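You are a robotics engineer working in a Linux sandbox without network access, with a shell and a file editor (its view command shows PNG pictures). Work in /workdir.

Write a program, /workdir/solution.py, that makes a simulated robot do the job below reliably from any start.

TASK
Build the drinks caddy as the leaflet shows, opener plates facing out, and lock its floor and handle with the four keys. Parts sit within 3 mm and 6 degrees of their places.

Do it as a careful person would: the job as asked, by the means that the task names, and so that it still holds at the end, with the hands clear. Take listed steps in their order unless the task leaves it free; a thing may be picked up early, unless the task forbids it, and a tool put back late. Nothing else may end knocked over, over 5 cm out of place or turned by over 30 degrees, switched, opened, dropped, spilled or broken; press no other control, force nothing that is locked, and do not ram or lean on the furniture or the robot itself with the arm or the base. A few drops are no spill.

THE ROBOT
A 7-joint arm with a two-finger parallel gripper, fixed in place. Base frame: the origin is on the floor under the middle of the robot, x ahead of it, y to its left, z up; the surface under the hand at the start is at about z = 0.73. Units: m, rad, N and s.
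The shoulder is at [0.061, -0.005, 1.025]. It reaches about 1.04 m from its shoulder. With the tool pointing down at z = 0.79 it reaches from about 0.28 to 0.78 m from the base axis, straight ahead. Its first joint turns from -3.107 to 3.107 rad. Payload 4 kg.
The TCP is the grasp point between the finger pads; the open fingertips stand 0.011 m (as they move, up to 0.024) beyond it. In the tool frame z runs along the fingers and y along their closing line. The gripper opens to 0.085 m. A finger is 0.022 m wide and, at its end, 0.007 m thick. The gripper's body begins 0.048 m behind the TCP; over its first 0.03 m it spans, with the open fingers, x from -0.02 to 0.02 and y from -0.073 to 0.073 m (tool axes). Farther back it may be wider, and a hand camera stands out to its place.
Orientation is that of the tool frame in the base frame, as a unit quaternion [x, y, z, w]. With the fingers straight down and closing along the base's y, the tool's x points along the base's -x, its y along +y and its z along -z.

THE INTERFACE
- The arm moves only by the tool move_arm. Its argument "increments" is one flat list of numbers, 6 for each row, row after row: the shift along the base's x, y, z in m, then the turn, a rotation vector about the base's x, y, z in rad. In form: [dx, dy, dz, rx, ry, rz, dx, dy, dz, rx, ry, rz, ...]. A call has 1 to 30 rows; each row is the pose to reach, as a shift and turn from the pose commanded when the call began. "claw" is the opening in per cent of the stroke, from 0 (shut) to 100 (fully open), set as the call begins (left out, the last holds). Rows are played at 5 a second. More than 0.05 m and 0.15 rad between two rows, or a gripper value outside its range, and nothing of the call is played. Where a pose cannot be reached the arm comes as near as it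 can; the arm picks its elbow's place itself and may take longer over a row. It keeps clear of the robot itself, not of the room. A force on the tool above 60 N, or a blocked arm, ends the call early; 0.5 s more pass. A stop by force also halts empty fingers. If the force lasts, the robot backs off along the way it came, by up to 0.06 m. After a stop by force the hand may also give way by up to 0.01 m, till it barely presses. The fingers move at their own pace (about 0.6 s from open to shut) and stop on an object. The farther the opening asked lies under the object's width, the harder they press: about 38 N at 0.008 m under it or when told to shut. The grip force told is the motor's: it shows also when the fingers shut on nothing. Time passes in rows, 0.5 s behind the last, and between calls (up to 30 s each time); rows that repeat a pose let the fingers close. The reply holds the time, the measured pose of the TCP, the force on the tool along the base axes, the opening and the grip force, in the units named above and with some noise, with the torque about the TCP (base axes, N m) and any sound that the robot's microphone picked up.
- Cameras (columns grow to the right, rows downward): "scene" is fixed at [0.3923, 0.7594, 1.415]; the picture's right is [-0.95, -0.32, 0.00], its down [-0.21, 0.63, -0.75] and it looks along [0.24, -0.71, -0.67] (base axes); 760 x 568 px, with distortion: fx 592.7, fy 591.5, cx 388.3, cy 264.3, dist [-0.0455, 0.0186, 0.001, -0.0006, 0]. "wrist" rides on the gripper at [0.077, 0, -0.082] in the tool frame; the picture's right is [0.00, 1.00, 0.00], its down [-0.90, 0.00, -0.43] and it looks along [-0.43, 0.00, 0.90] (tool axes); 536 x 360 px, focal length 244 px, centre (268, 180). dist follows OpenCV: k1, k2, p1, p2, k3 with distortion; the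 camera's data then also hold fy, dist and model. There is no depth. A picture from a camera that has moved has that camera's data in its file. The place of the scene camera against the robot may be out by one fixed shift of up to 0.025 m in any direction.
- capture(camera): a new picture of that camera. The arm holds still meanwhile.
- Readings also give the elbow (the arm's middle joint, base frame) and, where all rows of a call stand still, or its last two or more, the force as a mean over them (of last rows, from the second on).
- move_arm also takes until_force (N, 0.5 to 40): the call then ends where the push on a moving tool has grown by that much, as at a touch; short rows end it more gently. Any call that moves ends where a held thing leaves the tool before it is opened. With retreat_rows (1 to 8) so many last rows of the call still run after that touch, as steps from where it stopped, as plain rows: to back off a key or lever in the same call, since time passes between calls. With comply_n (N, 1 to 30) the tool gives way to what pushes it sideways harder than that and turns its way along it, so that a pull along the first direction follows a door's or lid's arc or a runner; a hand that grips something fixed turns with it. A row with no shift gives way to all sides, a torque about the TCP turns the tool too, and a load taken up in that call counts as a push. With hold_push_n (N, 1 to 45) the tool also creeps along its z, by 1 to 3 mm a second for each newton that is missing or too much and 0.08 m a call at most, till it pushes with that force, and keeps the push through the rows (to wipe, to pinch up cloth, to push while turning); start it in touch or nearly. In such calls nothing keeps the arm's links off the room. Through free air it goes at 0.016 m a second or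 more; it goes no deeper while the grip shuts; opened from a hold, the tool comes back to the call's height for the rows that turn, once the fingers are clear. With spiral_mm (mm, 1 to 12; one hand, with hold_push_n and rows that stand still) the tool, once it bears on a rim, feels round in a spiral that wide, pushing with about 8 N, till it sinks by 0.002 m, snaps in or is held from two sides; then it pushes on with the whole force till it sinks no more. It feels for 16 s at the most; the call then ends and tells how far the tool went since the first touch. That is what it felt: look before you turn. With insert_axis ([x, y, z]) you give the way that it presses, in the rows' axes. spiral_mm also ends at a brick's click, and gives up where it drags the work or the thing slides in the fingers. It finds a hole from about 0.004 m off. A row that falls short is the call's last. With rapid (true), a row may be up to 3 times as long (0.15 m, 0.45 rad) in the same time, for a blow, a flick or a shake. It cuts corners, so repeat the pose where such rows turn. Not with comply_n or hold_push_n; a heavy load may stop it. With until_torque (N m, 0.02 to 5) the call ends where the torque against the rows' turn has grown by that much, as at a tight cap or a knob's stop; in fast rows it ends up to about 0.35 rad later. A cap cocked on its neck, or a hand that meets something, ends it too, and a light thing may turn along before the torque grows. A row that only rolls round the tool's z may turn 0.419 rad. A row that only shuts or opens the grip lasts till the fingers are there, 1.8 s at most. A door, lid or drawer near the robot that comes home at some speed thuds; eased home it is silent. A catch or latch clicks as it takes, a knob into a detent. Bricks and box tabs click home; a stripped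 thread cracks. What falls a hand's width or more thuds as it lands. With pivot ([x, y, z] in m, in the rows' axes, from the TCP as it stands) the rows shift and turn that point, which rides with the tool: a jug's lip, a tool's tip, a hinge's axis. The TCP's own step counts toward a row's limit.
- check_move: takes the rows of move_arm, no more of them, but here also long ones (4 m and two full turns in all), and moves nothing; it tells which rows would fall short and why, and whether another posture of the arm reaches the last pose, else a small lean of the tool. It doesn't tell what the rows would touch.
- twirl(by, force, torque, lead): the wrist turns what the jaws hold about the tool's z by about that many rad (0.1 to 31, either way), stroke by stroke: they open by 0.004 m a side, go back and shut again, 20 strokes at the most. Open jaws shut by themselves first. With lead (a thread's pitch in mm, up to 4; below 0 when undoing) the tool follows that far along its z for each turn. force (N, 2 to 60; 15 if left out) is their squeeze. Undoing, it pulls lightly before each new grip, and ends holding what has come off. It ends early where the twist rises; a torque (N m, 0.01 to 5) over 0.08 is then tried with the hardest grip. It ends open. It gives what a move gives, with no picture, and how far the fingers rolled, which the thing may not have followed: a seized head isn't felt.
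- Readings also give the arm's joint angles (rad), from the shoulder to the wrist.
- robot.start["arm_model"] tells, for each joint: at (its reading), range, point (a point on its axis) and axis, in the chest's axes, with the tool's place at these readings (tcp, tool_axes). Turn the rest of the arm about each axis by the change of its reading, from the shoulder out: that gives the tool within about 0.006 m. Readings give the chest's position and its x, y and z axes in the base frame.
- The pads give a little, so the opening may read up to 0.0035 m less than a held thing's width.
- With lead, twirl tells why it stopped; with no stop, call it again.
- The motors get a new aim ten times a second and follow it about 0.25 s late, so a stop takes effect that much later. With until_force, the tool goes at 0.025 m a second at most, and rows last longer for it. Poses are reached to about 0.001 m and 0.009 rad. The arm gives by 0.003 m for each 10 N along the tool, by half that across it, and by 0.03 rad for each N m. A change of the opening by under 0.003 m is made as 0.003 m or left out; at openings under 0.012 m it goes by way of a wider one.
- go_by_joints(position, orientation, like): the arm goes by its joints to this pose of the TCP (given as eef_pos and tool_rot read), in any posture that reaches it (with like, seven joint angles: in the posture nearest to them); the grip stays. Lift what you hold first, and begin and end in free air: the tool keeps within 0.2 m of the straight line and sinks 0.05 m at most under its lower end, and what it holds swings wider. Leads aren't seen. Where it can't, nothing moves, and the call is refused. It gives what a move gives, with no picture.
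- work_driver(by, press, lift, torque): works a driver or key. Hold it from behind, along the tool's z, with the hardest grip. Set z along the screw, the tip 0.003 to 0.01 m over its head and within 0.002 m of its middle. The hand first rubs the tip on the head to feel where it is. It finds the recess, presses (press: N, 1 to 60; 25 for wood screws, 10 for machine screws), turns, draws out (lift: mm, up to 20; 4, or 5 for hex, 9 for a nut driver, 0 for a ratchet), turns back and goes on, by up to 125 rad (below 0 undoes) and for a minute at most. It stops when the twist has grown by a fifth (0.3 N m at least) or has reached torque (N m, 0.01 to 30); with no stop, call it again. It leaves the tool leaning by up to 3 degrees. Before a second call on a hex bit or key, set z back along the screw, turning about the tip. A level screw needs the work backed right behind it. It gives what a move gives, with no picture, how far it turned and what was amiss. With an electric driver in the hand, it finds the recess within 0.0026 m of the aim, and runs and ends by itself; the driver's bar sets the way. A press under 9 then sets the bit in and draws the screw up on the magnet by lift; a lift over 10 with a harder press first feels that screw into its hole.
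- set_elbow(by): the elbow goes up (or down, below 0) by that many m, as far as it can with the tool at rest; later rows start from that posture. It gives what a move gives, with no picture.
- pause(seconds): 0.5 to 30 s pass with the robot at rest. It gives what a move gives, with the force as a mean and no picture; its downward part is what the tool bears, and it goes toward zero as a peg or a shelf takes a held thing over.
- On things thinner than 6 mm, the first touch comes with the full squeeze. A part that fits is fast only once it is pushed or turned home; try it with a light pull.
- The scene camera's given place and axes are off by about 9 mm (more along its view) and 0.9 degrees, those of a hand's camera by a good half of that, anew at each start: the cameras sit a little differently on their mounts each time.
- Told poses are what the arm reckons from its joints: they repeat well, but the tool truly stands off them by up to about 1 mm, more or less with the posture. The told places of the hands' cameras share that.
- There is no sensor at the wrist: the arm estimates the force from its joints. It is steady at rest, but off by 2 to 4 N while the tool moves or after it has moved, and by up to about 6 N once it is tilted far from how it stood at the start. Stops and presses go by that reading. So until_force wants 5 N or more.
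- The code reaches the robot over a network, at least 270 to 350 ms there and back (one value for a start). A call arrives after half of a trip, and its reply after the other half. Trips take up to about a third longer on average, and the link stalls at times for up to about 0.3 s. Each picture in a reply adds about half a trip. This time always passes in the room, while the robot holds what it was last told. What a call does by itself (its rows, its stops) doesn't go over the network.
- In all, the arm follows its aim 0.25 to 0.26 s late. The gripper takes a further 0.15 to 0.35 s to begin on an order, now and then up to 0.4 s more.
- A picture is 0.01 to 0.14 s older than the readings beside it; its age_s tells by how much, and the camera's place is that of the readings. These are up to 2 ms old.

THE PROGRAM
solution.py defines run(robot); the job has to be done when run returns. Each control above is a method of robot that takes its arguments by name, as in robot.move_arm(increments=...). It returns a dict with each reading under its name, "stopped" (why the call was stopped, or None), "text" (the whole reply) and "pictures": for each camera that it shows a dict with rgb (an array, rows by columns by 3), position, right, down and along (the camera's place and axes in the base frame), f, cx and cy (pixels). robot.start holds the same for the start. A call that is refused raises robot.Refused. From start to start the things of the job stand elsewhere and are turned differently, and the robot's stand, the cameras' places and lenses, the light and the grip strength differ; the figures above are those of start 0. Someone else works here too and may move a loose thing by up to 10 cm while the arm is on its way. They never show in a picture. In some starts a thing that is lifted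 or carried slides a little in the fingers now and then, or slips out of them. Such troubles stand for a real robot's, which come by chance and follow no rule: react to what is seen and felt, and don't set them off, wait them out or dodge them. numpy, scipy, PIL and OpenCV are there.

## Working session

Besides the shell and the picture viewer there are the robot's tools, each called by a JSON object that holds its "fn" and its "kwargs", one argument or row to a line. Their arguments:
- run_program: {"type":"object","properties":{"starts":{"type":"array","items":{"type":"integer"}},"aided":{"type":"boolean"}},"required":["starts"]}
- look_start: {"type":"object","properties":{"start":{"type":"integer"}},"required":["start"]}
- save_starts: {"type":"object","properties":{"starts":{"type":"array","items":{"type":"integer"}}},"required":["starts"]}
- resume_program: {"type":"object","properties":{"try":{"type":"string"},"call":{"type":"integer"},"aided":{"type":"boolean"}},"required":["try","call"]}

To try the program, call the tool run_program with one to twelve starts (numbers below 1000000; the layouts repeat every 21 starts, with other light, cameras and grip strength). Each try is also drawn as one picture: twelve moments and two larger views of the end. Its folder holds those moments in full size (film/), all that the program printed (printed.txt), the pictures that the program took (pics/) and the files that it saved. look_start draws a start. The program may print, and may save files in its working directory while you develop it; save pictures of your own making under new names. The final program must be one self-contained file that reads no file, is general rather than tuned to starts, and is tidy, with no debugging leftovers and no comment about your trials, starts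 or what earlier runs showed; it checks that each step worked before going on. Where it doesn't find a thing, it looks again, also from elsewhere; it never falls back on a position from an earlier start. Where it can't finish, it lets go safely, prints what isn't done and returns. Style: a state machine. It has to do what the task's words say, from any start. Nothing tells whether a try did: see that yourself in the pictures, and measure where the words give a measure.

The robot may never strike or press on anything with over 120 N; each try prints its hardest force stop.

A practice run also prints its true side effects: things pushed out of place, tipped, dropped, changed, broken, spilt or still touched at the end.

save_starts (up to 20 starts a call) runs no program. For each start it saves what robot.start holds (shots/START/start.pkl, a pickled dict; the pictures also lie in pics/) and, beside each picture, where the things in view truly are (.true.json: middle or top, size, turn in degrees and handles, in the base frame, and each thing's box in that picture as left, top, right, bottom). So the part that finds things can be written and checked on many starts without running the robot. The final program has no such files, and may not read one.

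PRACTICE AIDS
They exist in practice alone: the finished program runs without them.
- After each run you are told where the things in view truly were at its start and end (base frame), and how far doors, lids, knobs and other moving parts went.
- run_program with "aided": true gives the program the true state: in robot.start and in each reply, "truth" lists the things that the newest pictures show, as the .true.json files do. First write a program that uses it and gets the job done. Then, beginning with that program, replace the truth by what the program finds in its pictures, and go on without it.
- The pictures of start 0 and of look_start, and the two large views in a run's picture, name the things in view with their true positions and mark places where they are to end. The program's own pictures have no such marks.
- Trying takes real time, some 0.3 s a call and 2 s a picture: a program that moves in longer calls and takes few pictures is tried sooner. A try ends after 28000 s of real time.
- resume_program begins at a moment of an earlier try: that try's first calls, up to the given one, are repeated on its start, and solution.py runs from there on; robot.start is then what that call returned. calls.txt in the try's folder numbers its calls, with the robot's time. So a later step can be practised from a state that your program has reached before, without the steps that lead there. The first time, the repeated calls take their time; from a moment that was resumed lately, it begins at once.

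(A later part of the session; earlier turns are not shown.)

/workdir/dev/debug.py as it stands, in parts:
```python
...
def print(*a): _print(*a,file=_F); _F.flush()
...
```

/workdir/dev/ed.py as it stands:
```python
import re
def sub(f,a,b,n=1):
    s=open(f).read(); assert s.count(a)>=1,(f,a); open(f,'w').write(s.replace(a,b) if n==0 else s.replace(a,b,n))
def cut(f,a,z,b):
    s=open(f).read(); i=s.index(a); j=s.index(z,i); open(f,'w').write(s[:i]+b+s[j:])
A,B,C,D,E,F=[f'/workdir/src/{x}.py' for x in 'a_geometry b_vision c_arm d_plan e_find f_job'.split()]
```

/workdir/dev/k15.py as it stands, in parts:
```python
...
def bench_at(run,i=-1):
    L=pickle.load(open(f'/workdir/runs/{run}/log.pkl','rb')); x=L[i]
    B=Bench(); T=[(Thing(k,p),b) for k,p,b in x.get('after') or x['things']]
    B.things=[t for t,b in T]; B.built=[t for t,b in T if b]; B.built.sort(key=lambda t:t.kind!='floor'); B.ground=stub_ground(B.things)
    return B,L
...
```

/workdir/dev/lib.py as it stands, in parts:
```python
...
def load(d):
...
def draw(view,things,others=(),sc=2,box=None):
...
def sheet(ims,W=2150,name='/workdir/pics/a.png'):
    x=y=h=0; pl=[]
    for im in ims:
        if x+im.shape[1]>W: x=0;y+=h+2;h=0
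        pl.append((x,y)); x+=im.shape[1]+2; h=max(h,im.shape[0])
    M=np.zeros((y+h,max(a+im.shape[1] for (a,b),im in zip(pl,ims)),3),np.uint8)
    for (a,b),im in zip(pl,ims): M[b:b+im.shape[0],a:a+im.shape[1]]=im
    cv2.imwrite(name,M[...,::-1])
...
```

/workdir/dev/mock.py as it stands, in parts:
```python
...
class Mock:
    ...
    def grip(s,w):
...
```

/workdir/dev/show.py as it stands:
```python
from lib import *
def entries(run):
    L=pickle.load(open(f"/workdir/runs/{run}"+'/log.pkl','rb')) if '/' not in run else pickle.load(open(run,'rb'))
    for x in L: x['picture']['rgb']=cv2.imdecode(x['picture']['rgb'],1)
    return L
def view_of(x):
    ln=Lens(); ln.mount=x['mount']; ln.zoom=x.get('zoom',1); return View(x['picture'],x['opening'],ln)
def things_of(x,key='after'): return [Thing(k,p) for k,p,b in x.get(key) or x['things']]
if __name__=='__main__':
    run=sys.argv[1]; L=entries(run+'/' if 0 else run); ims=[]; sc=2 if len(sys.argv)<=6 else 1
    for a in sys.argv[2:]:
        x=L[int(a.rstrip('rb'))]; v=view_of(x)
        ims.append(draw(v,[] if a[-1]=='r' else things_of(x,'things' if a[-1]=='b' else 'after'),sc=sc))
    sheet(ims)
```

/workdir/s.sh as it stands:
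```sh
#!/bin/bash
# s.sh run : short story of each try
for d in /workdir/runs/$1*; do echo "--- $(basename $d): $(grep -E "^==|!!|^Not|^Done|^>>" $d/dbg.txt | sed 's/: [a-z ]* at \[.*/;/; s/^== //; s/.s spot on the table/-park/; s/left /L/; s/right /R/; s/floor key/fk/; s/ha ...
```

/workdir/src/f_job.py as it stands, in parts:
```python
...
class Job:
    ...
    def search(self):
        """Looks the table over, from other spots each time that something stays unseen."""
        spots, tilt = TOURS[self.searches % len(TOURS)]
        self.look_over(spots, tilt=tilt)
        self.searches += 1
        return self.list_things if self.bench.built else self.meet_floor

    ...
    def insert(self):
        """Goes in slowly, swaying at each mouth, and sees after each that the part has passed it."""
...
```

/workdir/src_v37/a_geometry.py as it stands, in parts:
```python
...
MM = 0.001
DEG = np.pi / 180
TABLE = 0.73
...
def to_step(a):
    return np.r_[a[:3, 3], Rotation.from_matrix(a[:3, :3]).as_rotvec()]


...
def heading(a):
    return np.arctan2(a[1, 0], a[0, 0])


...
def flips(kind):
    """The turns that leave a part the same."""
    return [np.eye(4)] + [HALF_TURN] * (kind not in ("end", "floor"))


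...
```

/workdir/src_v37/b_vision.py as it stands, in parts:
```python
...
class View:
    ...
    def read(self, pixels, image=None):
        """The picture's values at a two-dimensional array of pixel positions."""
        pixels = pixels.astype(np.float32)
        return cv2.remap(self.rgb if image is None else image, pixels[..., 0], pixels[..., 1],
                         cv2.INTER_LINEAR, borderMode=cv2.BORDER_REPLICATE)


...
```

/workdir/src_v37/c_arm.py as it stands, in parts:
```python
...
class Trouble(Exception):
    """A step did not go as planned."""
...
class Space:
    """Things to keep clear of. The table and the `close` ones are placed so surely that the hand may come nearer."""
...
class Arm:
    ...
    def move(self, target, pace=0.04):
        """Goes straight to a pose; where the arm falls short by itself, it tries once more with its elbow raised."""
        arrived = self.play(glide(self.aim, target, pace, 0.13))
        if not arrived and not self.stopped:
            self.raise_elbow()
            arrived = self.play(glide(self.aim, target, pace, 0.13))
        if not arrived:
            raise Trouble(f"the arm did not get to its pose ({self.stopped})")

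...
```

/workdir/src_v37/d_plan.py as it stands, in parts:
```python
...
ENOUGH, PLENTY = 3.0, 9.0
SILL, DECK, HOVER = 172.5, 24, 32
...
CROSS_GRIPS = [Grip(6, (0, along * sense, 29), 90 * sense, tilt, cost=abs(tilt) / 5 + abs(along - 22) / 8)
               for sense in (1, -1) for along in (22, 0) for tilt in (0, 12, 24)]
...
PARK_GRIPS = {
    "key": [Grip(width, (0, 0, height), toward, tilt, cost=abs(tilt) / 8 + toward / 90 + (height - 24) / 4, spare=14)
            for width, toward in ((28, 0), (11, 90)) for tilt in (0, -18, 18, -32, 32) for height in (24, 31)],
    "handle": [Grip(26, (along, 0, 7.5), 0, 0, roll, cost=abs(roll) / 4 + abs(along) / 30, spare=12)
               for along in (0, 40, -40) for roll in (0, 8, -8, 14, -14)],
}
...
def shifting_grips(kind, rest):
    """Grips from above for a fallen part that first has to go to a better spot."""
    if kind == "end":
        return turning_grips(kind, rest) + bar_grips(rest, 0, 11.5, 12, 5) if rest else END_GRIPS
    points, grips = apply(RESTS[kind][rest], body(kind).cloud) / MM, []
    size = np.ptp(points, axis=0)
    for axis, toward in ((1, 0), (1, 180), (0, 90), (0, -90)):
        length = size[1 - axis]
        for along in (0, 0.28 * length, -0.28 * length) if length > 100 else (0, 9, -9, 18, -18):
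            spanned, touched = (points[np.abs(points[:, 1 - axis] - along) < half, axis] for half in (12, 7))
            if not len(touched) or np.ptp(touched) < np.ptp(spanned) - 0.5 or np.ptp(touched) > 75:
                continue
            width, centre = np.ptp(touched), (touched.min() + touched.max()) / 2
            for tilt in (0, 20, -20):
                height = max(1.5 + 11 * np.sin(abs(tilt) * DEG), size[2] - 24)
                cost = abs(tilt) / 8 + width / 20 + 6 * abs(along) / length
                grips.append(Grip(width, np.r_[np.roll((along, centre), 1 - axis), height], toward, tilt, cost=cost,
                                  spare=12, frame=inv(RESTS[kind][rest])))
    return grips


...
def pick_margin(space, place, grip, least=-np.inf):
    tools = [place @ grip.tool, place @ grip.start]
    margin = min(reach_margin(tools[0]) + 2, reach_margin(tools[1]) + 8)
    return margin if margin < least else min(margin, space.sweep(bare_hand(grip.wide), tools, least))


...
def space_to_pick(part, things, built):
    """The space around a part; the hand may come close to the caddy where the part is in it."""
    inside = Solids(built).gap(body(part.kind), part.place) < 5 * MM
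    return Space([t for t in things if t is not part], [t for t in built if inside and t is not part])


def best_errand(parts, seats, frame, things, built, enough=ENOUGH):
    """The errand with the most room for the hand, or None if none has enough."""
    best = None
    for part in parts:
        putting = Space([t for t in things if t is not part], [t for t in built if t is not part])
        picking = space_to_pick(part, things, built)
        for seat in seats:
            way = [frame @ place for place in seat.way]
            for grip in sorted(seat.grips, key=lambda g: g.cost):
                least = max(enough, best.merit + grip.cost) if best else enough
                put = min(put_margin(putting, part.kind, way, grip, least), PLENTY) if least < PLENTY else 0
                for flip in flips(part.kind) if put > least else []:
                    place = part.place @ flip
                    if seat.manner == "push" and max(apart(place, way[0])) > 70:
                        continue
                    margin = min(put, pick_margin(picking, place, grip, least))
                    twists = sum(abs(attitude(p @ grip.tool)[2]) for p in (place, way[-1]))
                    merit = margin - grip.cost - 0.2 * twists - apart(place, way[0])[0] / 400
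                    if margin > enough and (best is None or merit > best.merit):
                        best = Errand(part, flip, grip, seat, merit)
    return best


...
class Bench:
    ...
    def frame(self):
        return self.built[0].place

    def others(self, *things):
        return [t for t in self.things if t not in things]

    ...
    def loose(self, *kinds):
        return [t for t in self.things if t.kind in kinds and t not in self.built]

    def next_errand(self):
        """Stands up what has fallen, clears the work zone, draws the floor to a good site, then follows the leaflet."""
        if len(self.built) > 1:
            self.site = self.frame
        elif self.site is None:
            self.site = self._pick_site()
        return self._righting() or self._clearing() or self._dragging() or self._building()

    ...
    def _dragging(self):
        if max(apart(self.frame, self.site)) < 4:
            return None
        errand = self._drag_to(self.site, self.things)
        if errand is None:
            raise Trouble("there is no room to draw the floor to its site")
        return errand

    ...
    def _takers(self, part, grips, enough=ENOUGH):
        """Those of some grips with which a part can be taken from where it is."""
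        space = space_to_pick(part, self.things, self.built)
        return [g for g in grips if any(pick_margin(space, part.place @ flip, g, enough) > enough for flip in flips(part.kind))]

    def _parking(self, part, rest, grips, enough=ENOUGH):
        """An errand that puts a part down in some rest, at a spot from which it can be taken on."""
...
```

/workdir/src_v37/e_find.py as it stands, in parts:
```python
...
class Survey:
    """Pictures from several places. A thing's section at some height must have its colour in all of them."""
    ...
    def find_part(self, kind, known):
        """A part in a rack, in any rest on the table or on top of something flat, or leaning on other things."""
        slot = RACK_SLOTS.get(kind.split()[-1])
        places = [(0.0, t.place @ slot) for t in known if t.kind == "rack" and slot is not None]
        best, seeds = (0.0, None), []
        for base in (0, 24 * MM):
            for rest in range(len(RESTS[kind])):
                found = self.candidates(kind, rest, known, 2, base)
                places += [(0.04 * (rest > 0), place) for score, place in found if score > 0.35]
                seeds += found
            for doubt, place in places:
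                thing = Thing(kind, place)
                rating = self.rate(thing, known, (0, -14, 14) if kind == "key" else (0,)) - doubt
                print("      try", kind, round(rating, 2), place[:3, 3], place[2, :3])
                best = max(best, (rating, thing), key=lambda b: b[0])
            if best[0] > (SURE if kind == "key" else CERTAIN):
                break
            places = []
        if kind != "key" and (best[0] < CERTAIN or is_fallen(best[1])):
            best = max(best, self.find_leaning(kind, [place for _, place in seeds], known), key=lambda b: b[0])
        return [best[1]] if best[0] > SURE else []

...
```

{"fn": "run_program", "kwargs": {
  "starts": [355,358,349,364,365,366,367,368],
  "aided": true
}}

```text
start 355: the program ran to its end; ended at 1176 s after 581 calls; force stops 0; side effects: none; picture: runs/038_start355/film.png
truly, at the start (base frame, m): caddy floor middle [0.522, 0.128, 0.742], turned -91.0 degrees; caddy end middle [0.451, 0.309, 0.844], turned 77.0 degrees; caddy side middle [0.463, 0.364, 0.774], turned -103.0 degrees; cross divider middle [0.475, 0.415, 0.762], turned -103.0 degrees; caddy end middle [0.601, -0.133, 0.844], turned -85.0 degrees; caddy side middle [0.606, -0.189, 0.774], turned -85.0 degrees; short divider middle [0.611, -0.241, 0.762], turned -85.0 degrees; caddy handle middle [0.648, 0.037, 0.739], turned 92.0 degrees; tusk key middle [0.573, 0.276, 0.751], turned 129.0 degrees; tusk key middle [0.475, -0.153, 0.751], turned 13.0 degrees; tusk key middle [0.56, -0.067, 0.751], turned -13.0 degrees; tusk key middle [0.482, -0.056, 0.751], turned 53.0 degrees; key block middle [0.368, 0.12, 0.742], turned -90.0 degrees; board rack middle [0.606, -0.185, 0.743],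 turned -85.0 degrees; caddy leaflet middle [0.802, 0.208, 0.863], turned -84.0 degrees
truly, at the end (base frame, m): caddy floor middle [0.527, 0.124, 0.742], turned -95.0 degrees; caddy end middle [0.534, 0.202, 0.836], turned 85.0 degrees; caddy side middle [0.599, 0.119, 0.79], turned -5.0 degrees; cross divider middle [0.528, 0.126, 0.802], turned -95.0 degrees; caddy end middle [0.52, 0.047, 0.836], turned -95.0 degrees; caddy side middle [0.456, 0.132, 0.79], turned -5.0 degrees; short divider middle [0.528, 0.125, 0.802], turned -5.0 degrees; caddy handle middle [0.527, 0.125, 0.911], turned 85.0 degrees; tusk key middle [0.535, 0.217, 0.753], turned -95.0 degrees; tusk key middle [0.535, 0.217, 0.919], turned 85.0 degrees; tusk key middle [0.518, 0.033, 0.919], turned -95.0 degrees; end rack middle [0.462, 0.36, 0.743], turned -103.0 degrees; key block middle [0.368, 0.12, 0.742], turned -90.0 degrees; caddy leaflet middle [0.802, 0.208, 0.863], turned -84.0 degrees
Done: the caddy is built and locked.

start 358: the program ran to its end; ended at 1159 s after 551 calls; force stops 0; side effects: none; picture: runs/038_start358/film.png
truly, at the start (base frame, m): caddy floor middle [0.56, 0.07, 0.742], turned -102.0 degrees; caddy end middle [0.49, 0.378, 0.844], turned 89.0 degrees; caddy side middle [0.491, 0.434, 0.774], turned -91.0 degrees; cross divider middle [0.493, 0.486, 0.762], turned -91.0 degrees; caddy end middle [0.614, -0.125, 0.844], turned -93.0 degrees; caddy side middle [0.611, -0.181, 0.774], turned -93.0 degrees; short divider middle [0.608, -0.233, 0.762], turned -93.0 degrees; caddy handle middle [0.643, 0.368, 0.739], turned -80.0 degrees; tusk key middle [0.44, 0.31, 0.751], turned 69.0 degrees; tusk key middle [0.375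, 0.329, 0.751], turned 132.0 degrees; tusk key middle [0.424, 0.031, 0.751], turned 42.0 degrees; tusk key middle [0.349, -0.051, 0.751], turned 24.0 degrees; key block middle [0.368, 0.12, 0.742], turned -90.0 degrees; end rack middle [0.491, 0.43, 0.743], turned -91.0 degrees
truly, at the end (base frame, m): caddy floor middle [0.559, 0.07, 0.742], turned -103.0 degrees; caddy end middle [0.576, 0.147, 0.836], turned 77.0 degrees; caddy side middle [0.489, 0.087, 0.79], turned -13.0 degrees; cross divider middle [0.56, 0.071, 0.802], turned -103.0 degrees; caddy end middle [0.542, -0.005, 0.836], turned -103.0 degrees; caddy side middle [0.63, 0.056, 0.79], turned -12.0 degrees; short divider middle [0.559, 0.071, 0.802], turned -13.0 degrees; caddy handle middle [0.559, 0.071, 0.911], turned -103.0 degrees; tusk key middle [0.539, -0.021, 0.753], turned 77.0 degrees; tusk key middle [0.58, 0.161, 0.753], turned 77.0 degrees; tusk key middle [0.539, -0.019, 0.919], turned -103.0 degrees; tusk key middle [0.58, 0.161, 0.919], turned 77.0 degrees; caddy leaflet middle [0.813, 0.157, 0.863], turned -89.0 degrees; end rack middle [0.491, 0.43, 0.743], turned -91.0 degrees; key block middle [0.368, 0.12, 0.742], turned -90.0 degrees
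Done: the caddy is built and locked.

start 349: the program ran to its end; ended at 819 s after 428 calls; force stops 0; side effects: none; picture: runs/038_start349/film.png
truly, at the start (base frame, m): caddy floor middle [0.574, 0.062, 0.742], turned -95.0 degrees; caddy end middle [0.587, 0.237, 0.844], turned 97.0 degrees; caddy side middle [0.579, 0.293, 0.774], turned -83.0 degrees; cross divider middle [0.573, 0.344, 0.762], turned -83.0 degrees; caddy end middle [0.661, -0.186, 0.844], turned -103.0 degrees; caddy side middle [0.648, -0.24, 0.774], turned -103.0 degrees; short divider middle [0.637, -0.291, 0.762], turned -103.0 degrees; caddy handle middle [0.703, 0.032, 0.739], turned -87.0 degrees; tusk key middle [0.455, -0.136, 0.751], turned 150.0 degrees; tusk key middle [0.547, -0.114, 0.751], turned 33.0 degrees; tusk key middle [0.386, 0.195, 0.751], turned -123.0 degrees; tusk key middle [0.425, 0.262, 0.751], turned 34.0 degrees; board rack middle [0.649, -0.237, 0.743], turned -103.0 degrees; key block middle [0.418, 0.07, 0.742], turned -90.0 degrees; caddy leaflet middle [0.879, 0.066, 0.863], turned -85.0 degrees
truly, at the end (base frame, m): caddy floor middle [0.574, 0.059, 0.742], turned -96.0 degrees; caddy end middle [0.582, 0.137, 0.836], turned 84.0 degrees; caddy side middle [0.646, 0.053, 0.79], turned -5.0 degrees; cross divider middle [0.561, 0.202, 0.754], turned -89.0 degrees; caddy end middle [0.567, -0.019, 0.836], turned -96.0 degrees; caddy side middle [0.503, 0.067, 0.79], turned -5.0 degrees; caddy handle middle [0.726, 0.039, 0.739], turned 93.0 degrees; tusk key middle [0.455, -0.136, 0.751], turned 150.0 degrees; tusk key middle [0.386, 0.195, 0.751], turned -123.0 degrees; tusk key middle [0.583, 0.151, 0.753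], turned 84.0 degrees; end rack middle [0.58, 0.289, 0.743], turned -83.0 degrees
>> stuck: there is no way to bring the cross divider to its place

start 364: the program ran to its end; ended at 1354 s after 693 calls; force stops 0; side effects: none; picture: runs/038_start364/film.png
truly, at the start (base frame, m): caddy floor middle [0.574, 0.125, 0.742], turned -93.0 degrees; caddy end middle [0.557, 0.362, 0.844], turned 74.0 degrees; caddy side middle [0.572, 0.416, 0.774], turned -106.0 degrees; cross divider middle [0.586, 0.466, 0.762], turned -106.0 degrees; caddy end middle [0.605, -0.123, 0.844], turned -70.0 degrees; caddy side middle [0.625, -0.176, 0.774], turned -70.0 degrees; short divider middle [0.643, -0.225, 0.762], turned -70.0 degrees; caddy handle middle [0.72, 0.152, 0.739], turned -91.0 degrees; tusk key middle [0.395, -0.023, 0.751], turned 131.0 degrees; tusk key middle [0.388, 0.302, 0.751], turned 83.0 degrees; tusk key middle [0.581, 0.273, 0.751], turned 98.0 degrees; tusk key middle [0.466, -0.052, 0.751], turned -169.0 degrees; key block middle [0.418, 0.12, 0.742], turned -90.0 degrees; end rack middle [0.571, 0.412, 0.743], turned -106.0 degrees
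truly, at the end (base frame, m): caddy floor middle [0.576, 0.123, 0.742], turned -95.0 degrees; caddy end middle [0.583, 0.201, 0.836], turned 86.0 degrees; caddy side middle [0.506, 0.13, 0.79], turned -4.0 degrees; cross divider middle [0.577, 0.125, 0.802], turned -95.0 degrees; caddy end middle [0.571, 0.046, 0.836], turned -94.0 degrees; caddy side middle [0.649, 0.119, 0.79], turned -5.0 degrees; short divider middle [0.577, 0.124, 0.802], turned -4.0 degrees; caddy handle middle [0.577, 0.123, 0.911], turned -94.0 degrees; tusk key middle [0.569, 0.031, 0.753], turned 85.0 degrees; tusk key middle [0.583, 0.216, 0.753], turned 85.0 degrees; tusk key middle [0.584, 0.216, 0.919], turned 85.0 degrees; tusk key middle [0.57, 0.032, 0.919], turned 85.0 degrees; end rack middle [0.571, 0.412, 0.743], turned -106.0 degrees; key block middle [0.418, 0.12, 0.742], turned -90.0 degrees; caddy leaflet middle [0.853, 0.187, 0.863], turned -89.0 degrees
Done: the caddy is built and locked.

start 365: the program ran to its end; ended at 1157 s after 586 calls; force stops 0; side effects: none; picture: runs/038_start365/film.png
truly, at the start (base frame, m): caddy floor middle [0.613, 0.173, 0.742], turned -92.0 degrees; caddy end middle [0.614, 0.347, 0.844], turned 79.0 degrees; caddy side middle [0.625, 0.402, 0.774], turned -101.0 degrees; cross divider middle [0.635, 0.453, 0.762], turned -101.0 degrees; caddy end middle [0.521, -0.083, 0.844], turned -96.0 degrees; caddy side middle [0.516, -0.139, 0.774], turned -96.0 degrees; short divider middle [0.51, -0.19, 0.762], turned -96.0 degrees; caddy handle middle [0.739, 0.166, 0.739], turned -90.0 degrees; tusk key middle [0.521, 0.448, 0.751], turned -109.0 degrees; tusk key middle [0.515, 0.025, 0.751], turned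 35.0 degrees; tusk key middle [0.578, 0.0, 0.751], turned 107.0 degrees; tusk key middle [0.689, -0.002, 0.751], turned -102.0 degrees; board rack middle [0.516, -0.135, 0.743], turned -96.0 degrees; key block middle [0.468, 0.17, 0.742], turned -90.0 degrees; polishing cloth middle [0.58, -0.43, 0.751], its own corners [[0.492, -0.396, 0.739], [0.539, -0.439, 0.732], [0.542, -0.483, 0.755], [0.703, -0.343, 0.731]], 28% lying open; oil bottle middle [0.758, -0.38, 0.767], turned -90.0 degrees
truly, at the end (base frame, m): caddy floor middle [0.612, 0.172, 0.742], turned -90.0 degrees; caddy end middle [0.612, 0.25, 0.836], turned 90.0 degrees; caddy side middle [0.684, 0.174, 0.79], turned 0.0 degrees; cross divider middle [0.612, 0.173, 0.802], turned 90.0 degrees; caddy end middle [0.612, 0.095, 0.836], turned -90.0 degrees; caddy side middle [0.54, 0.173, 0.79], turned -180.0 degrees; short divider middle [0.612, 0.173, 0.802], turned 0.0 degrees; caddy handle middle [0.612, 0.173, 0.911], turned 90.0 degrees; tusk key middle [0.612, 0.265, 0.919], turned -90.0 degrees; tusk key middle [0.613, 0.265, 0.753], turned 90.0 degrees; tusk key middle [0.613, 0.08, 0.919], turned -90.0 degrees; end rack middle [0.624, 0.398, 0.743], turned -101.0 degrees; key block middle [0.468, 0.17, 0.742], turned -90.0 degrees; caddy leaflet middle [0.876, 0.203, 0.863], turned -89.0 degrees
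Done: the caddy is built and locked.

start 366: the program ran to its end; ended at 1142 s after 606 calls; force stops 0; side effects: none; picture: runs/038_start366/film.png
truly, at the start (base frame, m): caddy floor middle [0.546, 0.097, 0.742], turned -89.0 degrees; caddy end middle [0.628, 0.344, 0.844], turned 101.0 degrees; caddy side middle [0.617, 0.399, 0.774], turned -79.0 degrees; cross divider middle [0.607, 0.45, 0.762], turned -79.0 degrees; caddy end middle [0.518, -0.081, 0.844], turned -75.0 degrees; caddy side middle [0.532, -0.135, 0.774], turned -75.0 degrees; short divider middle [0.546, -0.185, 0.762], turned -75.0 degrees; caddy handle middle [0.692, 0.131, 0.739], turned -81.0 degrees; tusk key middle [0.56, 0.24, 0.751], turned -46.0 degrees; tusk key middle [0.659, -0.048, 0.751], turned 23.0 degrees; tusk key middle [0.458, 0.4, 0.751], turned 61.0 degrees; tusk key middle [0.388, -0.021, 0.751], turned -103.0 degrees; key block middle [0.418, 0.12, 0.742], turned -90.0 degrees; end rack middle [0.618, 0.395, 0.743], turned -79.0 degrees; board rack middle [0.531, -0.131, 0.743], turned -75.0 degrees
truly, at the end (base frame, m): caddy floor middle [0.55, 0.109, 0.742], turned -87.0 degrees; caddy end middle [0.546, 0.188, 0.836], turned 93.0 degrees; caddy side middle [0.478, 0.107, 0.79], turned 3.0 degrees; cross divider middle [0.55, 0.111, 0.802], turned 93.0 degrees; caddy end middle [0.554, 0.032, 0.836], turned -87.0 degrees; caddy side middle [0.622, 0.115, 0.79], turned 3.0 degrees; short divider middle [0.55, 0.111, 0.802], turned 2.0 degrees; caddy handle middle [0.55, 0.111, 0.911], turned -87.0 degrees; tusk key middle [0.545, 0.204, 0.919], turned -87.0 degrees; tusk key middle [0.556, 0.005, 0.941], turned 93.0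 degrees; tusk key middle [0.546, 0.202, 0.753], turned 93.0 degrees; tusk key middle [0.554, 0.017, 0.753], turned -87.0 degrees; end rack middle [0.618, 0.395, 0.743], turned -79.0 degrees; key block middle [0.418, 0.12, 0.742], turned -90.0 degrees
>> stuck: the key is not to be seen

start 367: the program ran to its end; ended at 288 s after 161 calls; force stops 0; side effects: caddy key2 on the floor; picture: runs/038_start367/film.png
truly, at the start (base frame, m): caddy floor middle [0.662, 0.138, 0.742], turned -84.0 degrees; caddy end middle [0.639, 0.316, 0.844], turned 109.0 degrees; caddy side middle [0.621, 0.369, 0.774], turned -71.0 degrees; cross divider middle [0.604, 0.418, 0.762], turned -71.0 degrees; caddy end middle [0.736, -0.096, 0.844], turned -114.0 degrees; caddy side middle [0.713, -0.147, 0.774], turned -114.0 degrees; short divider middle [0.692, -0.194, 0.762], turned -114.0 degrees; caddy handle middle [0.809, 0.218, 0.739], turned 96.0 degrees; tusk key middle [0.825, -0.002, 0.751], turned -144.0 degrees; tusk key middle [0.59, -0.017, 0.751], turned 24.0 degrees; tusk key middle [0.57, -0.111, 0.751], turned -32.0 degrees; tusk key middle [0.489, -0.007, 0.751], turned -89.0 degrees; key block middle [0.518, 0.12, 0.742], turned -90.0 degrees; end rack middle [0.622, 0.365, 0.743], turned -71.0 degrees
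truly, at the end (base frame, m): caddy floor middle [0.664, 0.136, 0.742], turned -85.0 degrees; caddy end middle [0.657, 0.212, 0.836], turned 95.0 degrees; caddy side middle [0.621, 0.369, 0.774], turned -71.0 degrees; cross divider middle [0.604, 0.418, 0.762], turned -71.0 degrees; caddy end middle [0.671, 0.057, 0.836], turned -85.0 degrees; caddy side middle [0.713, -0.147, 0.774], turned -114.0 degrees; short divider middle [0.692, -0.194, 0.762], turned -114.0 degrees; caddy handle middle [0.486, 0.348, 0.739], turned 90.0 degrees; tusk key middle [0.825, -0.002, 0.751], turned -144.0 degrees; tusk key middle [0.566, -0.011, 0.751], turned 44.0 degrees; tusk key middle [0.489, -0.007, 0.751], turned -89.0 degrees; end rack middle [0.622, 0.365, 0.743], turned -71.0 degrees; key block middle [0.518, 0.12, 0.742], turned -90.0 degrees
>> stuck: the key is not to be seen

start 368: the program ran to its end; ended at 1602 s after 795 calls; force stops 0; side effects: none; picture: runs/038_start368/film.png
truly, at the start (base frame, m): caddy floor middle [0.627, 0.208, 0.742], turned -88.0 degrees; caddy end middle [0.491, 0.447, 0.844], turned 57.0 degrees; caddy side middle [0.521, 0.494, 0.774], turned -123.0 degrees; cross divider middle [0.549, 0.538, 0.762], turned -123.0 degrees; caddy end middle [0.567, -0.022, 0.844], turned -123.0 degrees; caddy side middle [0.537, -0.069, 0.774], turned -123.0 degrees; short divider middle [0.509, -0.113, 0.762], turned -123.0 degrees; caddy handle middle [0.76, 0.22, 0.739], turned -86.0 degrees; tusk key middle [0.51, 0.319, 0.751], turned -21.0 degrees; tusk key middle [0.429, 0.076, 0.751], turned -164.0 degrees; tusk key middle [0.74, 0.044, 0.751], turned -115.0 degrees; tusk key middle [0.705, 0.36,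 0.751], turned -139.0 degrees; board rack middle [0.539, -0.066, 0.743], turned -123.0 degrees; polishing cloth middle [0.58, -0.38, 0.751], its own corners [[0.492, -0.346, 0.739], [0.539, -0.389, 0.732], [0.542, -0.433, 0.755], [0.703, -0.293, 0.731]], 28% lying open; oil bottle middle [0.758, -0.33, 0.767], turned -90.0 degrees; board wax tin middle [0.758, -0.43, 0.744], turned -90.0 degrees
truly, at the end (base frame, m): caddy floor middle [0.627, 0.204, 0.742], turned -81.0 degrees; caddy end middle [0.614, 0.281, 0.836], turned 99.0 degrees; caddy side middle [0.555, 0.194, 0.79], turned 9.0 degrees; cross divider middle [0.627, 0.206, 0.802], turned 99.0 degrees; caddy end middle [0.639, 0.127, 0.836], turned -81.0 degrees; caddy side middle [0.698, 0.217, 0.79], turned 9.0 degrees; short divider middle [0.627, 0.205, 0.802], turned 9.0 degrees; caddy handle middle [0.626, 0.204, 0.911], turned -81.0 degrees; tusk key middle [0.613, 0.296, 0.753], turned 99.0 degrees; tusk key middle [0.613, 0.296, 0.919], turned -81.0 degrees; tusk key middle [0.64, 0.112, 0.919], turned 99.0 degrees; end rack middle [0.519, 0.491, 0.743], turned -123.0 degrees; key block middle [0.468, 0.22, 0.742], turned -90.0 degrees; caddy leaflet middle [0.921, 0.299, 0.863], turned -83.0 degrees
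Done: the caddy is built and locked.
```

```bash
cd /workdir && ./s.sh 038 1300 | sed 's/arm did not get to its pose//g; s/stopped in row [0-9]*: held thing Lthe tool; commanded pose is now measured one/SLIP/g'
```

```text
--- 038_start349: handle-park; key-park; Lend; Rend; Lfk; Rfk; !! DROPPED key !! carry :  (dropped)  2 key-park; !! leave : key is not where it was key-park; !! park : key is not in fingers key-park; Rfk; far side; near side; cross; !! DROPPED cross !! carry :  (dropped)  2 !! choose : there is no way to bring cross to its place >> stuck: there is no way to bring cross to its place 
--- 038_start355: handle-park; key-park; Lend; key-park; Rend; Lfk; key-park; Rfk; far side; near side;  2 !! retry near side does not go in !! retry side keeps sliding in fingers !! reseat : side meets something above table cross; short; h1; handle; Lhk; !! DROPPED key !! carry :  (dropped) key-park; Lhk; Rhk; !! DROPPED key !! carry :  (dropped) Rhk; Done: caddy is built and locked. 
--- 038_start358: Lend; !! DROPPED end !! carry :  (dropped) Lend; Rend; Lfk; !! lift :  (SLIP) Lfk; !! retry key keeps sliding in fingers Rfk; far side; !! retry far side does not go in !! retry side keeps sliding in fingers !! retry far side does not go in near side; cross; short; h1; handle; Lhk; Rhk; !! DROPPED key !! carry :  (dropped) key-park; Rhk; Done: caddy is built and locked. 
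--- 038_start364: key-park; Lend; !! DROPPED end !! carry :  (dropped) Lend; handle-park; Rend; Lfk; !! DROPPED key !! carry :  (dropped)  2 key-park; !! carry :  (SLIP)  2 key-park; Lfk; Rfk; !! DROPPED key !! carry :  (dropped)  2 key-park; Rfk; far side; !! DROPPED side !! carry :  (dropped) far side; near side; cross; short; h1; handle; Lhk; Rhk; !! DROPPED key !! carry :  (dropped) Rhk; Done: caddy is built and locked. 
--- 038_start365: handle-park; !! approach : handle is not where it was  3 key-park; handle-park; Lend; Rend; Lfk; Rfk; far side; near side; !! DROPPED side !! carry :  (dropped) near side; cross; short; h1; handle; Lhk; Rhk; !! DROPPED key !! carry :  (dropped)  2 key-park; Rhk; !! approach :  (None) Rhk; Done: caddy is built and locked. 
--- 038_start366: key-park; floor's site; !! approach : floor is not where it was key-park; floor's site; Lend; Rend; Lfk; Rfk; !! DROPPED key !! carry :  (dropped) Rfk; far side; near side; cross; key-park; short; h1; !! carry :  (SLIP) h1; handle; Lhk; !! DROPPED key !! carry :  (dropped) key-park; Lhk; Rhk; !! DROPPED key !! carry :  (dropped)  2 !! list_things : key is not to be seen >> stuck: key is not to be seen 
--- 038_start367: handle-park; key-park; Lend; Rend; Lfk; !! DROPPED key !! carry :  (dropped)  2 !! list_things : key is not to be seen >> stuck: key is not to be seen 
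--- 038_start368: handle-park;  3 key-park; floor's site; Lend; Rend; Lfk; handle-park; key-park; Rfk; far side; near side; !! DROPPED side !! carry :  (dropped) near side; cross; !! DROPPED cross !! carry :  (dropped) cross-park; !! leave : cross is not where it was  2 cross-park; cross; short; h1; handle; hm; Lhk; !! DROPPED key !! carry :  (dropped)  2 key-park; Lhk; hm; Rhk; !! DROPPED key !! carry :  (dropped)  2 key-park; Rhk; Done: caddy is built and locked. 
```

```bash
cd /workdir && python - <<'EOF'
import glob,re,collections
C=collections.Counter(); n=0
for f in sorted(glob.glob('runs/0*/dbg.txt')):
    r=int(f.split('/')[1][:3])
    if r<24: continue
    L=open(f).read().split('\n'); cur=None; n+=1
    for i,l in enumerate(L):
        if l.startswith('== '): cur=l[3:].split(':')[0]
        if l.startswith('!! trouble') and ('left the tool' in l or 'not in the fingers' in l):
            z=re.search(r'-> \[([^]]*)\]',L[i-1]); print(f.split('/')[1],cur,l.split()[3],z and z.group(1)); C[cur]+=1
print(n,C)
EOF
```

```text
024_start145 right floor key carry 0.5388, 0.0749, 1.0189
024_start145 key's spot on the table take 0.3127, 0.4609, 0.7561
024_start145 key's spot on the table take 0.3443, 0.4204, 0.7562
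024_start147 far side carry 0.6107, 0.3745, 0.9595
024_start148 right end carry 0.6135, -0.1246, 1.0019
031_start302 key's spot on the table lift 0.5837, 0.0022, 0.8123
031_start302 handle's first end lift 0.7353, 0.0637, 0.7911
031_start302 left handle key carry 0.5112, 0.4439, 0.9017
032_start213 left floor key carry 0.5244, 0.3057, 0.8391
032_start213 far side carry 0.5923, 0.2955, 1.0414
032_start216 cross divider carry 0.706, -0.0462, 0.9378
033_start215 handle's first end carry 0.7456, 0.1578, 1.0146
033_start222 handle's first end carry 0.7301, 0.0475, 0.9188
034_start312 key's spot on the table carry 0.579, 0.4744, 0.8129
034_start313 near side reseat 0.3716, -0.1168, 0.9321
034_start313 near side reseat 0.3719, -0.1152, 0.9525
034_start313 cross divider search 0.425, 0.4711, 1.0447
035_start322 handle's first end lift 0.7116, 0.0358, 0.792
035_start338 near side carry 0.7157, -0.2433, 0.8511
036_start340 handle's first end search 0.5661, -0.0192, 1.0449
036_start342 right floor key lift 0.696, 0.0811, 0.8154
036_start347 cross divider carry 0.5604, 0.5232, 0.8471
036_start348 right end carry 0.5729, -0.0642, 1.003
036_start348 end's spot on the table carry 0.5302, 0.087, 0.994
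036_start348 end's spot on the table search 0.6124, 0.0954, 1.0444
036_start349 handle's spot on the table lift 0.7035, 0.0312, 0.7961
036_start349 right handle key carry 0.499, -0.1123, 1.0052
036_start351 far side search 0.625, -0.1708, 1.0447
037_start355 right handle key carry 0.4672, -0.0875, 0.8212
037_start356 cross divider lift 0.655, 0.446, 0.8264
037_start358 left handle key carry 0.4456, 0.0424, 1.0254
037_start359 handle's first end carry 0.5556, -0.2629, 0.9427
038_start349 key's spot on the table park 0.5227, -0.1748, 0.7853
038_start358 left floor key lift 0.3627, 0.3417, 0.8154
038_start364 key's spot on the table carry 0.6863, 0.2881, 0.8253
038_start366 handle's first end carry 0.7005, 0.0882, 1.0081
102 Counter({"handle's first end": 7, "key's spot on the table": 6, 'cross divider': 4, 'far side': 3, 'near side': 3, 'right floor key': 2, 'right end': 2, 'left handle key': 2, 'left floor key': 2, "end's spot on the table": 2, 'right handle key': 2, "handle's spot on the table": 1})
```

```bash
cd /workdir/dev && cat > k38.py <<'EOF'
from k15 import *
B,L=bench_at('038_start349'); B.steps=B.steps[6:]; B.site=B.frame
p=B.loose('cross divider')[0]; print(p.place[:3,3],heading(p.place)/DEG,p.place[2,:3])
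sp=space_to_pick(p,B.things,B.built)
for G in (CROSS_GRIPS,shifting_grips(p.kind,0)): print(np.array([max(pick_margin(sp,p.place@f,g) for f in flips(p.kind)) for g in G]))
sp=Space(B.others(p),B.built)
for G in (CROSS_GRIPS,shifting_grips(p.kind,0)): print(np.array([max(pick_margin(sp,p.place@f,g) for f in flips(p.kind)) for g in G]))
print(len(L))
L=pickle.load(open('/workdir/runs/038_start366/log.pkl','rb')); print(len(L),[(i,x['state']) for i,x in enumerate(L)][-18:])
EOF
OMP_NUM_THREADS=1 python k38.py; python - <<'EOF'
import sys; sys.argv=['x']
from show import *
A=entries('038_start349'); Bb=entries('038_start366')
sheet([draw(view_of(x),things_of(x),sc=1) for x in A[-6:-2]+Bb[-14:-10]])
EOF
```

```text
[0.56 0.2  0.73] 90.74333651327827 [0. 0. 1.]
[ -9.05  -8.85  -8.75 -10.47  -9.44  -8.06  -9.05  -8.85  -8.75 -10.47  -9.44  -8.06]
[-9.88 -8.18 -8.18 -5.63 -8.6  -2.18 -5.63 -3.1  -8.6  -9.88 -8.18 -8.18 -5.63 -3.1  -8.6  -5.63 -8.6  -2.18]
[-5.05 -4.85 -4.75 -6.47 -5.44 -6.01 -5.05 -4.85 -4.75 -6.47 -5.44 -6.01]
[-5.88 -5.45 -4.18 -1.63 -4.6   0.9  -3.47  0.9  -4.6  -5.88 -5.45 -4.18 -3.47  0.9  -4.6  -1.63 -4.6   0.9 ]
113
153 [(135, 'approach'), (136, 'carry'), (137, 'search'), (138, 'search'), (139, 'search'), (140, 'search'), (141, 'search'), (142, 'search'), (143, 'search'), (144, 'list_things'), (145, 'list_things'), (146, 'search'), (147, 'search'), (148, 'search'), (149, 'search'), (150, 'search'), (151, 'search'), (152, 'search')]
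```

View /workdir/pics/a.png

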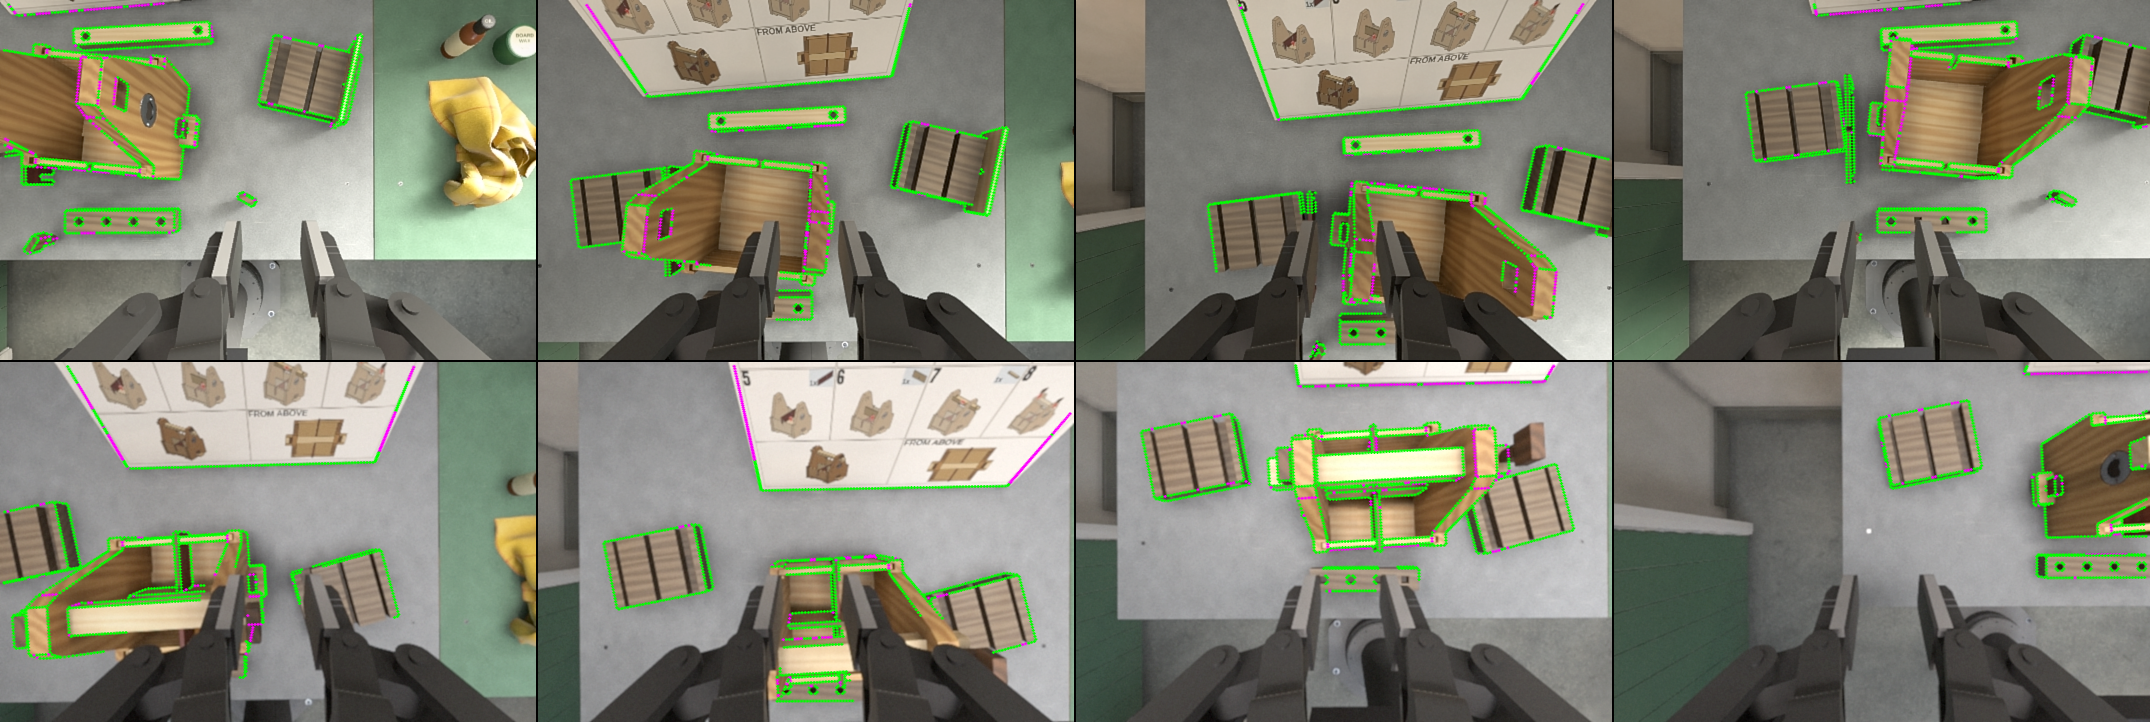

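```bash
cd /workdir && python - <<'EOF'
import sys; sys.path.insert(0,'dev')
from ed import *
sub(D,'for along in (0, 0.28 * length, -0.28 * length) if length > 100 else (0, 9, -9, 18, -18):','for along in np.array([0, 1, -1, 1.5, -1.5]) * (0.28 * length if length > 100 else 10) if length > 100 else (0, 9, -9, 18, -18):')
sub(D,'for along in np.array([0, 1, -1, 1.5, -1.5]) * (0.28 * length if length > 100 else 10) if length > 100 else (0, 9, -9, 18, -18):','for along in length * np.array([0, 0.28, -0.28, 0.42, -0.42]) if length > 100 else (0, 9, -9, 18, -18):')
sub(D,'            for tilt in (0, 20, -20):\n                height','            for tilt in (0, 20, -20, 35, -35):\n                height')
cut(D,'''        for part in parts:
            if errand is None and part in self.loose(*PARK_GRIPS)''','''        if errand is None:
            raise Trouble(f"there is no way to bring''','''        cramped = [] if errand else [t for t in parts if t not in self.built and not self._takers(t, seats[0].grips)]
        for part in cramped:
            errand = errand or self._parking(part, 0, PARK_GRIPS.get(kind, []))
        errand = errand or best_errand(parts, seats, self.frame, self.things, self.built, 0.5)
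        for enough, part in product((ENOUGH, 0.5, -3), cramped):
            errand = errand or self._parking(part, 0, shifting_grips(kind, 0), enough)
''')
sub(E,'''        for base in (0, 24 * MM):
''','''        aloft = [t.place[2, 3] - TABLE + 18 * MM for t in known if kind == "key" and t.kind == "handle" and t.place[2, 3] > TABLE + 0.1]
        for base in [0, DECK * MM] + aloft:
''')
EOF
cd dev; cat > k39.py <<'EOF'
from k15 import *
import lib
from show import view_of
B,L=bench_at('038_start349'); B.steps=B.steps[6:]; B.site=B.frame
t0=time.time(); e=B.next_errand(); print(e.seat.name,e.merit,e.grip.width,to_step(e.grip.tool),(B.frame@e.seat.home)[:3,3],time.time()-t0)
B,L=bench_at('038_start366',143); L=entries('038_start366')
V=[view_of(x) for x in L[137:144]]
print([(t.kind,t.place[:3,3].round(3).tolist()) for t in B.things if t.kind=='key'])
for VV in (V,[view_of(x) for x in L[137:153]]):
    sv=Survey(VV,B.things,B.ground); r=sv.find_part('key',B.things); print([t.place for t in r])
EOF
OMP_NUM_THREADS=1 python k39.py
```

```text
cross divider's spot on the table 2.730009746948399 6.0 [-0.   -0.08  0.05 -2.03 -2.03 -0.36] [0.45 0.26 0.73] 0.4394416809082031
[('key', [0.545, 0.203, 0.732]), ('key', [0.555, 0.018, 0.732]), ('key', [0.545, 0.204, 0.899])]
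      try key 0.71 [0.48 0.01 0.75] [0. 0. 1.]
      try key 0.25 [0.45 0.01 0.77] [0. 1. 0.]
      try key 0.16 [0.49 0.01 0.77] [0. 1. 0.]
      try key 0.5 [0.51 0.01 0.77] [0. 1. 0.]
      try key 0.58 [0.47 0.01 0.77] [0. 1. 0.]
      try key 0.36 [0.48 0.01 0.8 ] [ 0.  0. -1.]
[array([[-0.  , -1.  ,  0.  ,  0.49],
       [ 1.  , -0.  ,  0.  ,  0.01],
       [ 0.  ,  0.  ,  1.  ,  0.75],
       [ 0.  ,  0.  ,  0.  ,  1.  ]])]
      try key 0.79 [0.56 0.   0.92] [0. 0. 1.]
      try key 0.29 [0.52 0.   0.93] [0. 1. 0.]
      try key 0.18 [0.56 0.   0.93] [0. 1. 0.]
      try key 0.33 [0.59 0.   0.93] [0. 1. 0.]
      try key 0.17 [0.54 0.   0.93] [0. 1. 0.]
      try key 0.28 [ 0.37 -0.35  0.93] [-1.  0.  0.]
      try key 0.19 [ 0.33 -0.37  0.93] [-1.  0.  0.]
      try key 0.47 [0.55 0.   0.96] [ 0.  0. -1.]
      try key 0.39 [0.57 0.   0.96] [ 0.  0. -1.]
[array([[-0.06, -1.  ,  0.  ,  0.56],
       [ 1.  , -0.06,  0.  ,  0.01],
       [ 0.  ,  0.  ,  1.  ,  0.92],
       [ 0.  ,  0.  ,  0.  ,  1.  ]])]
```

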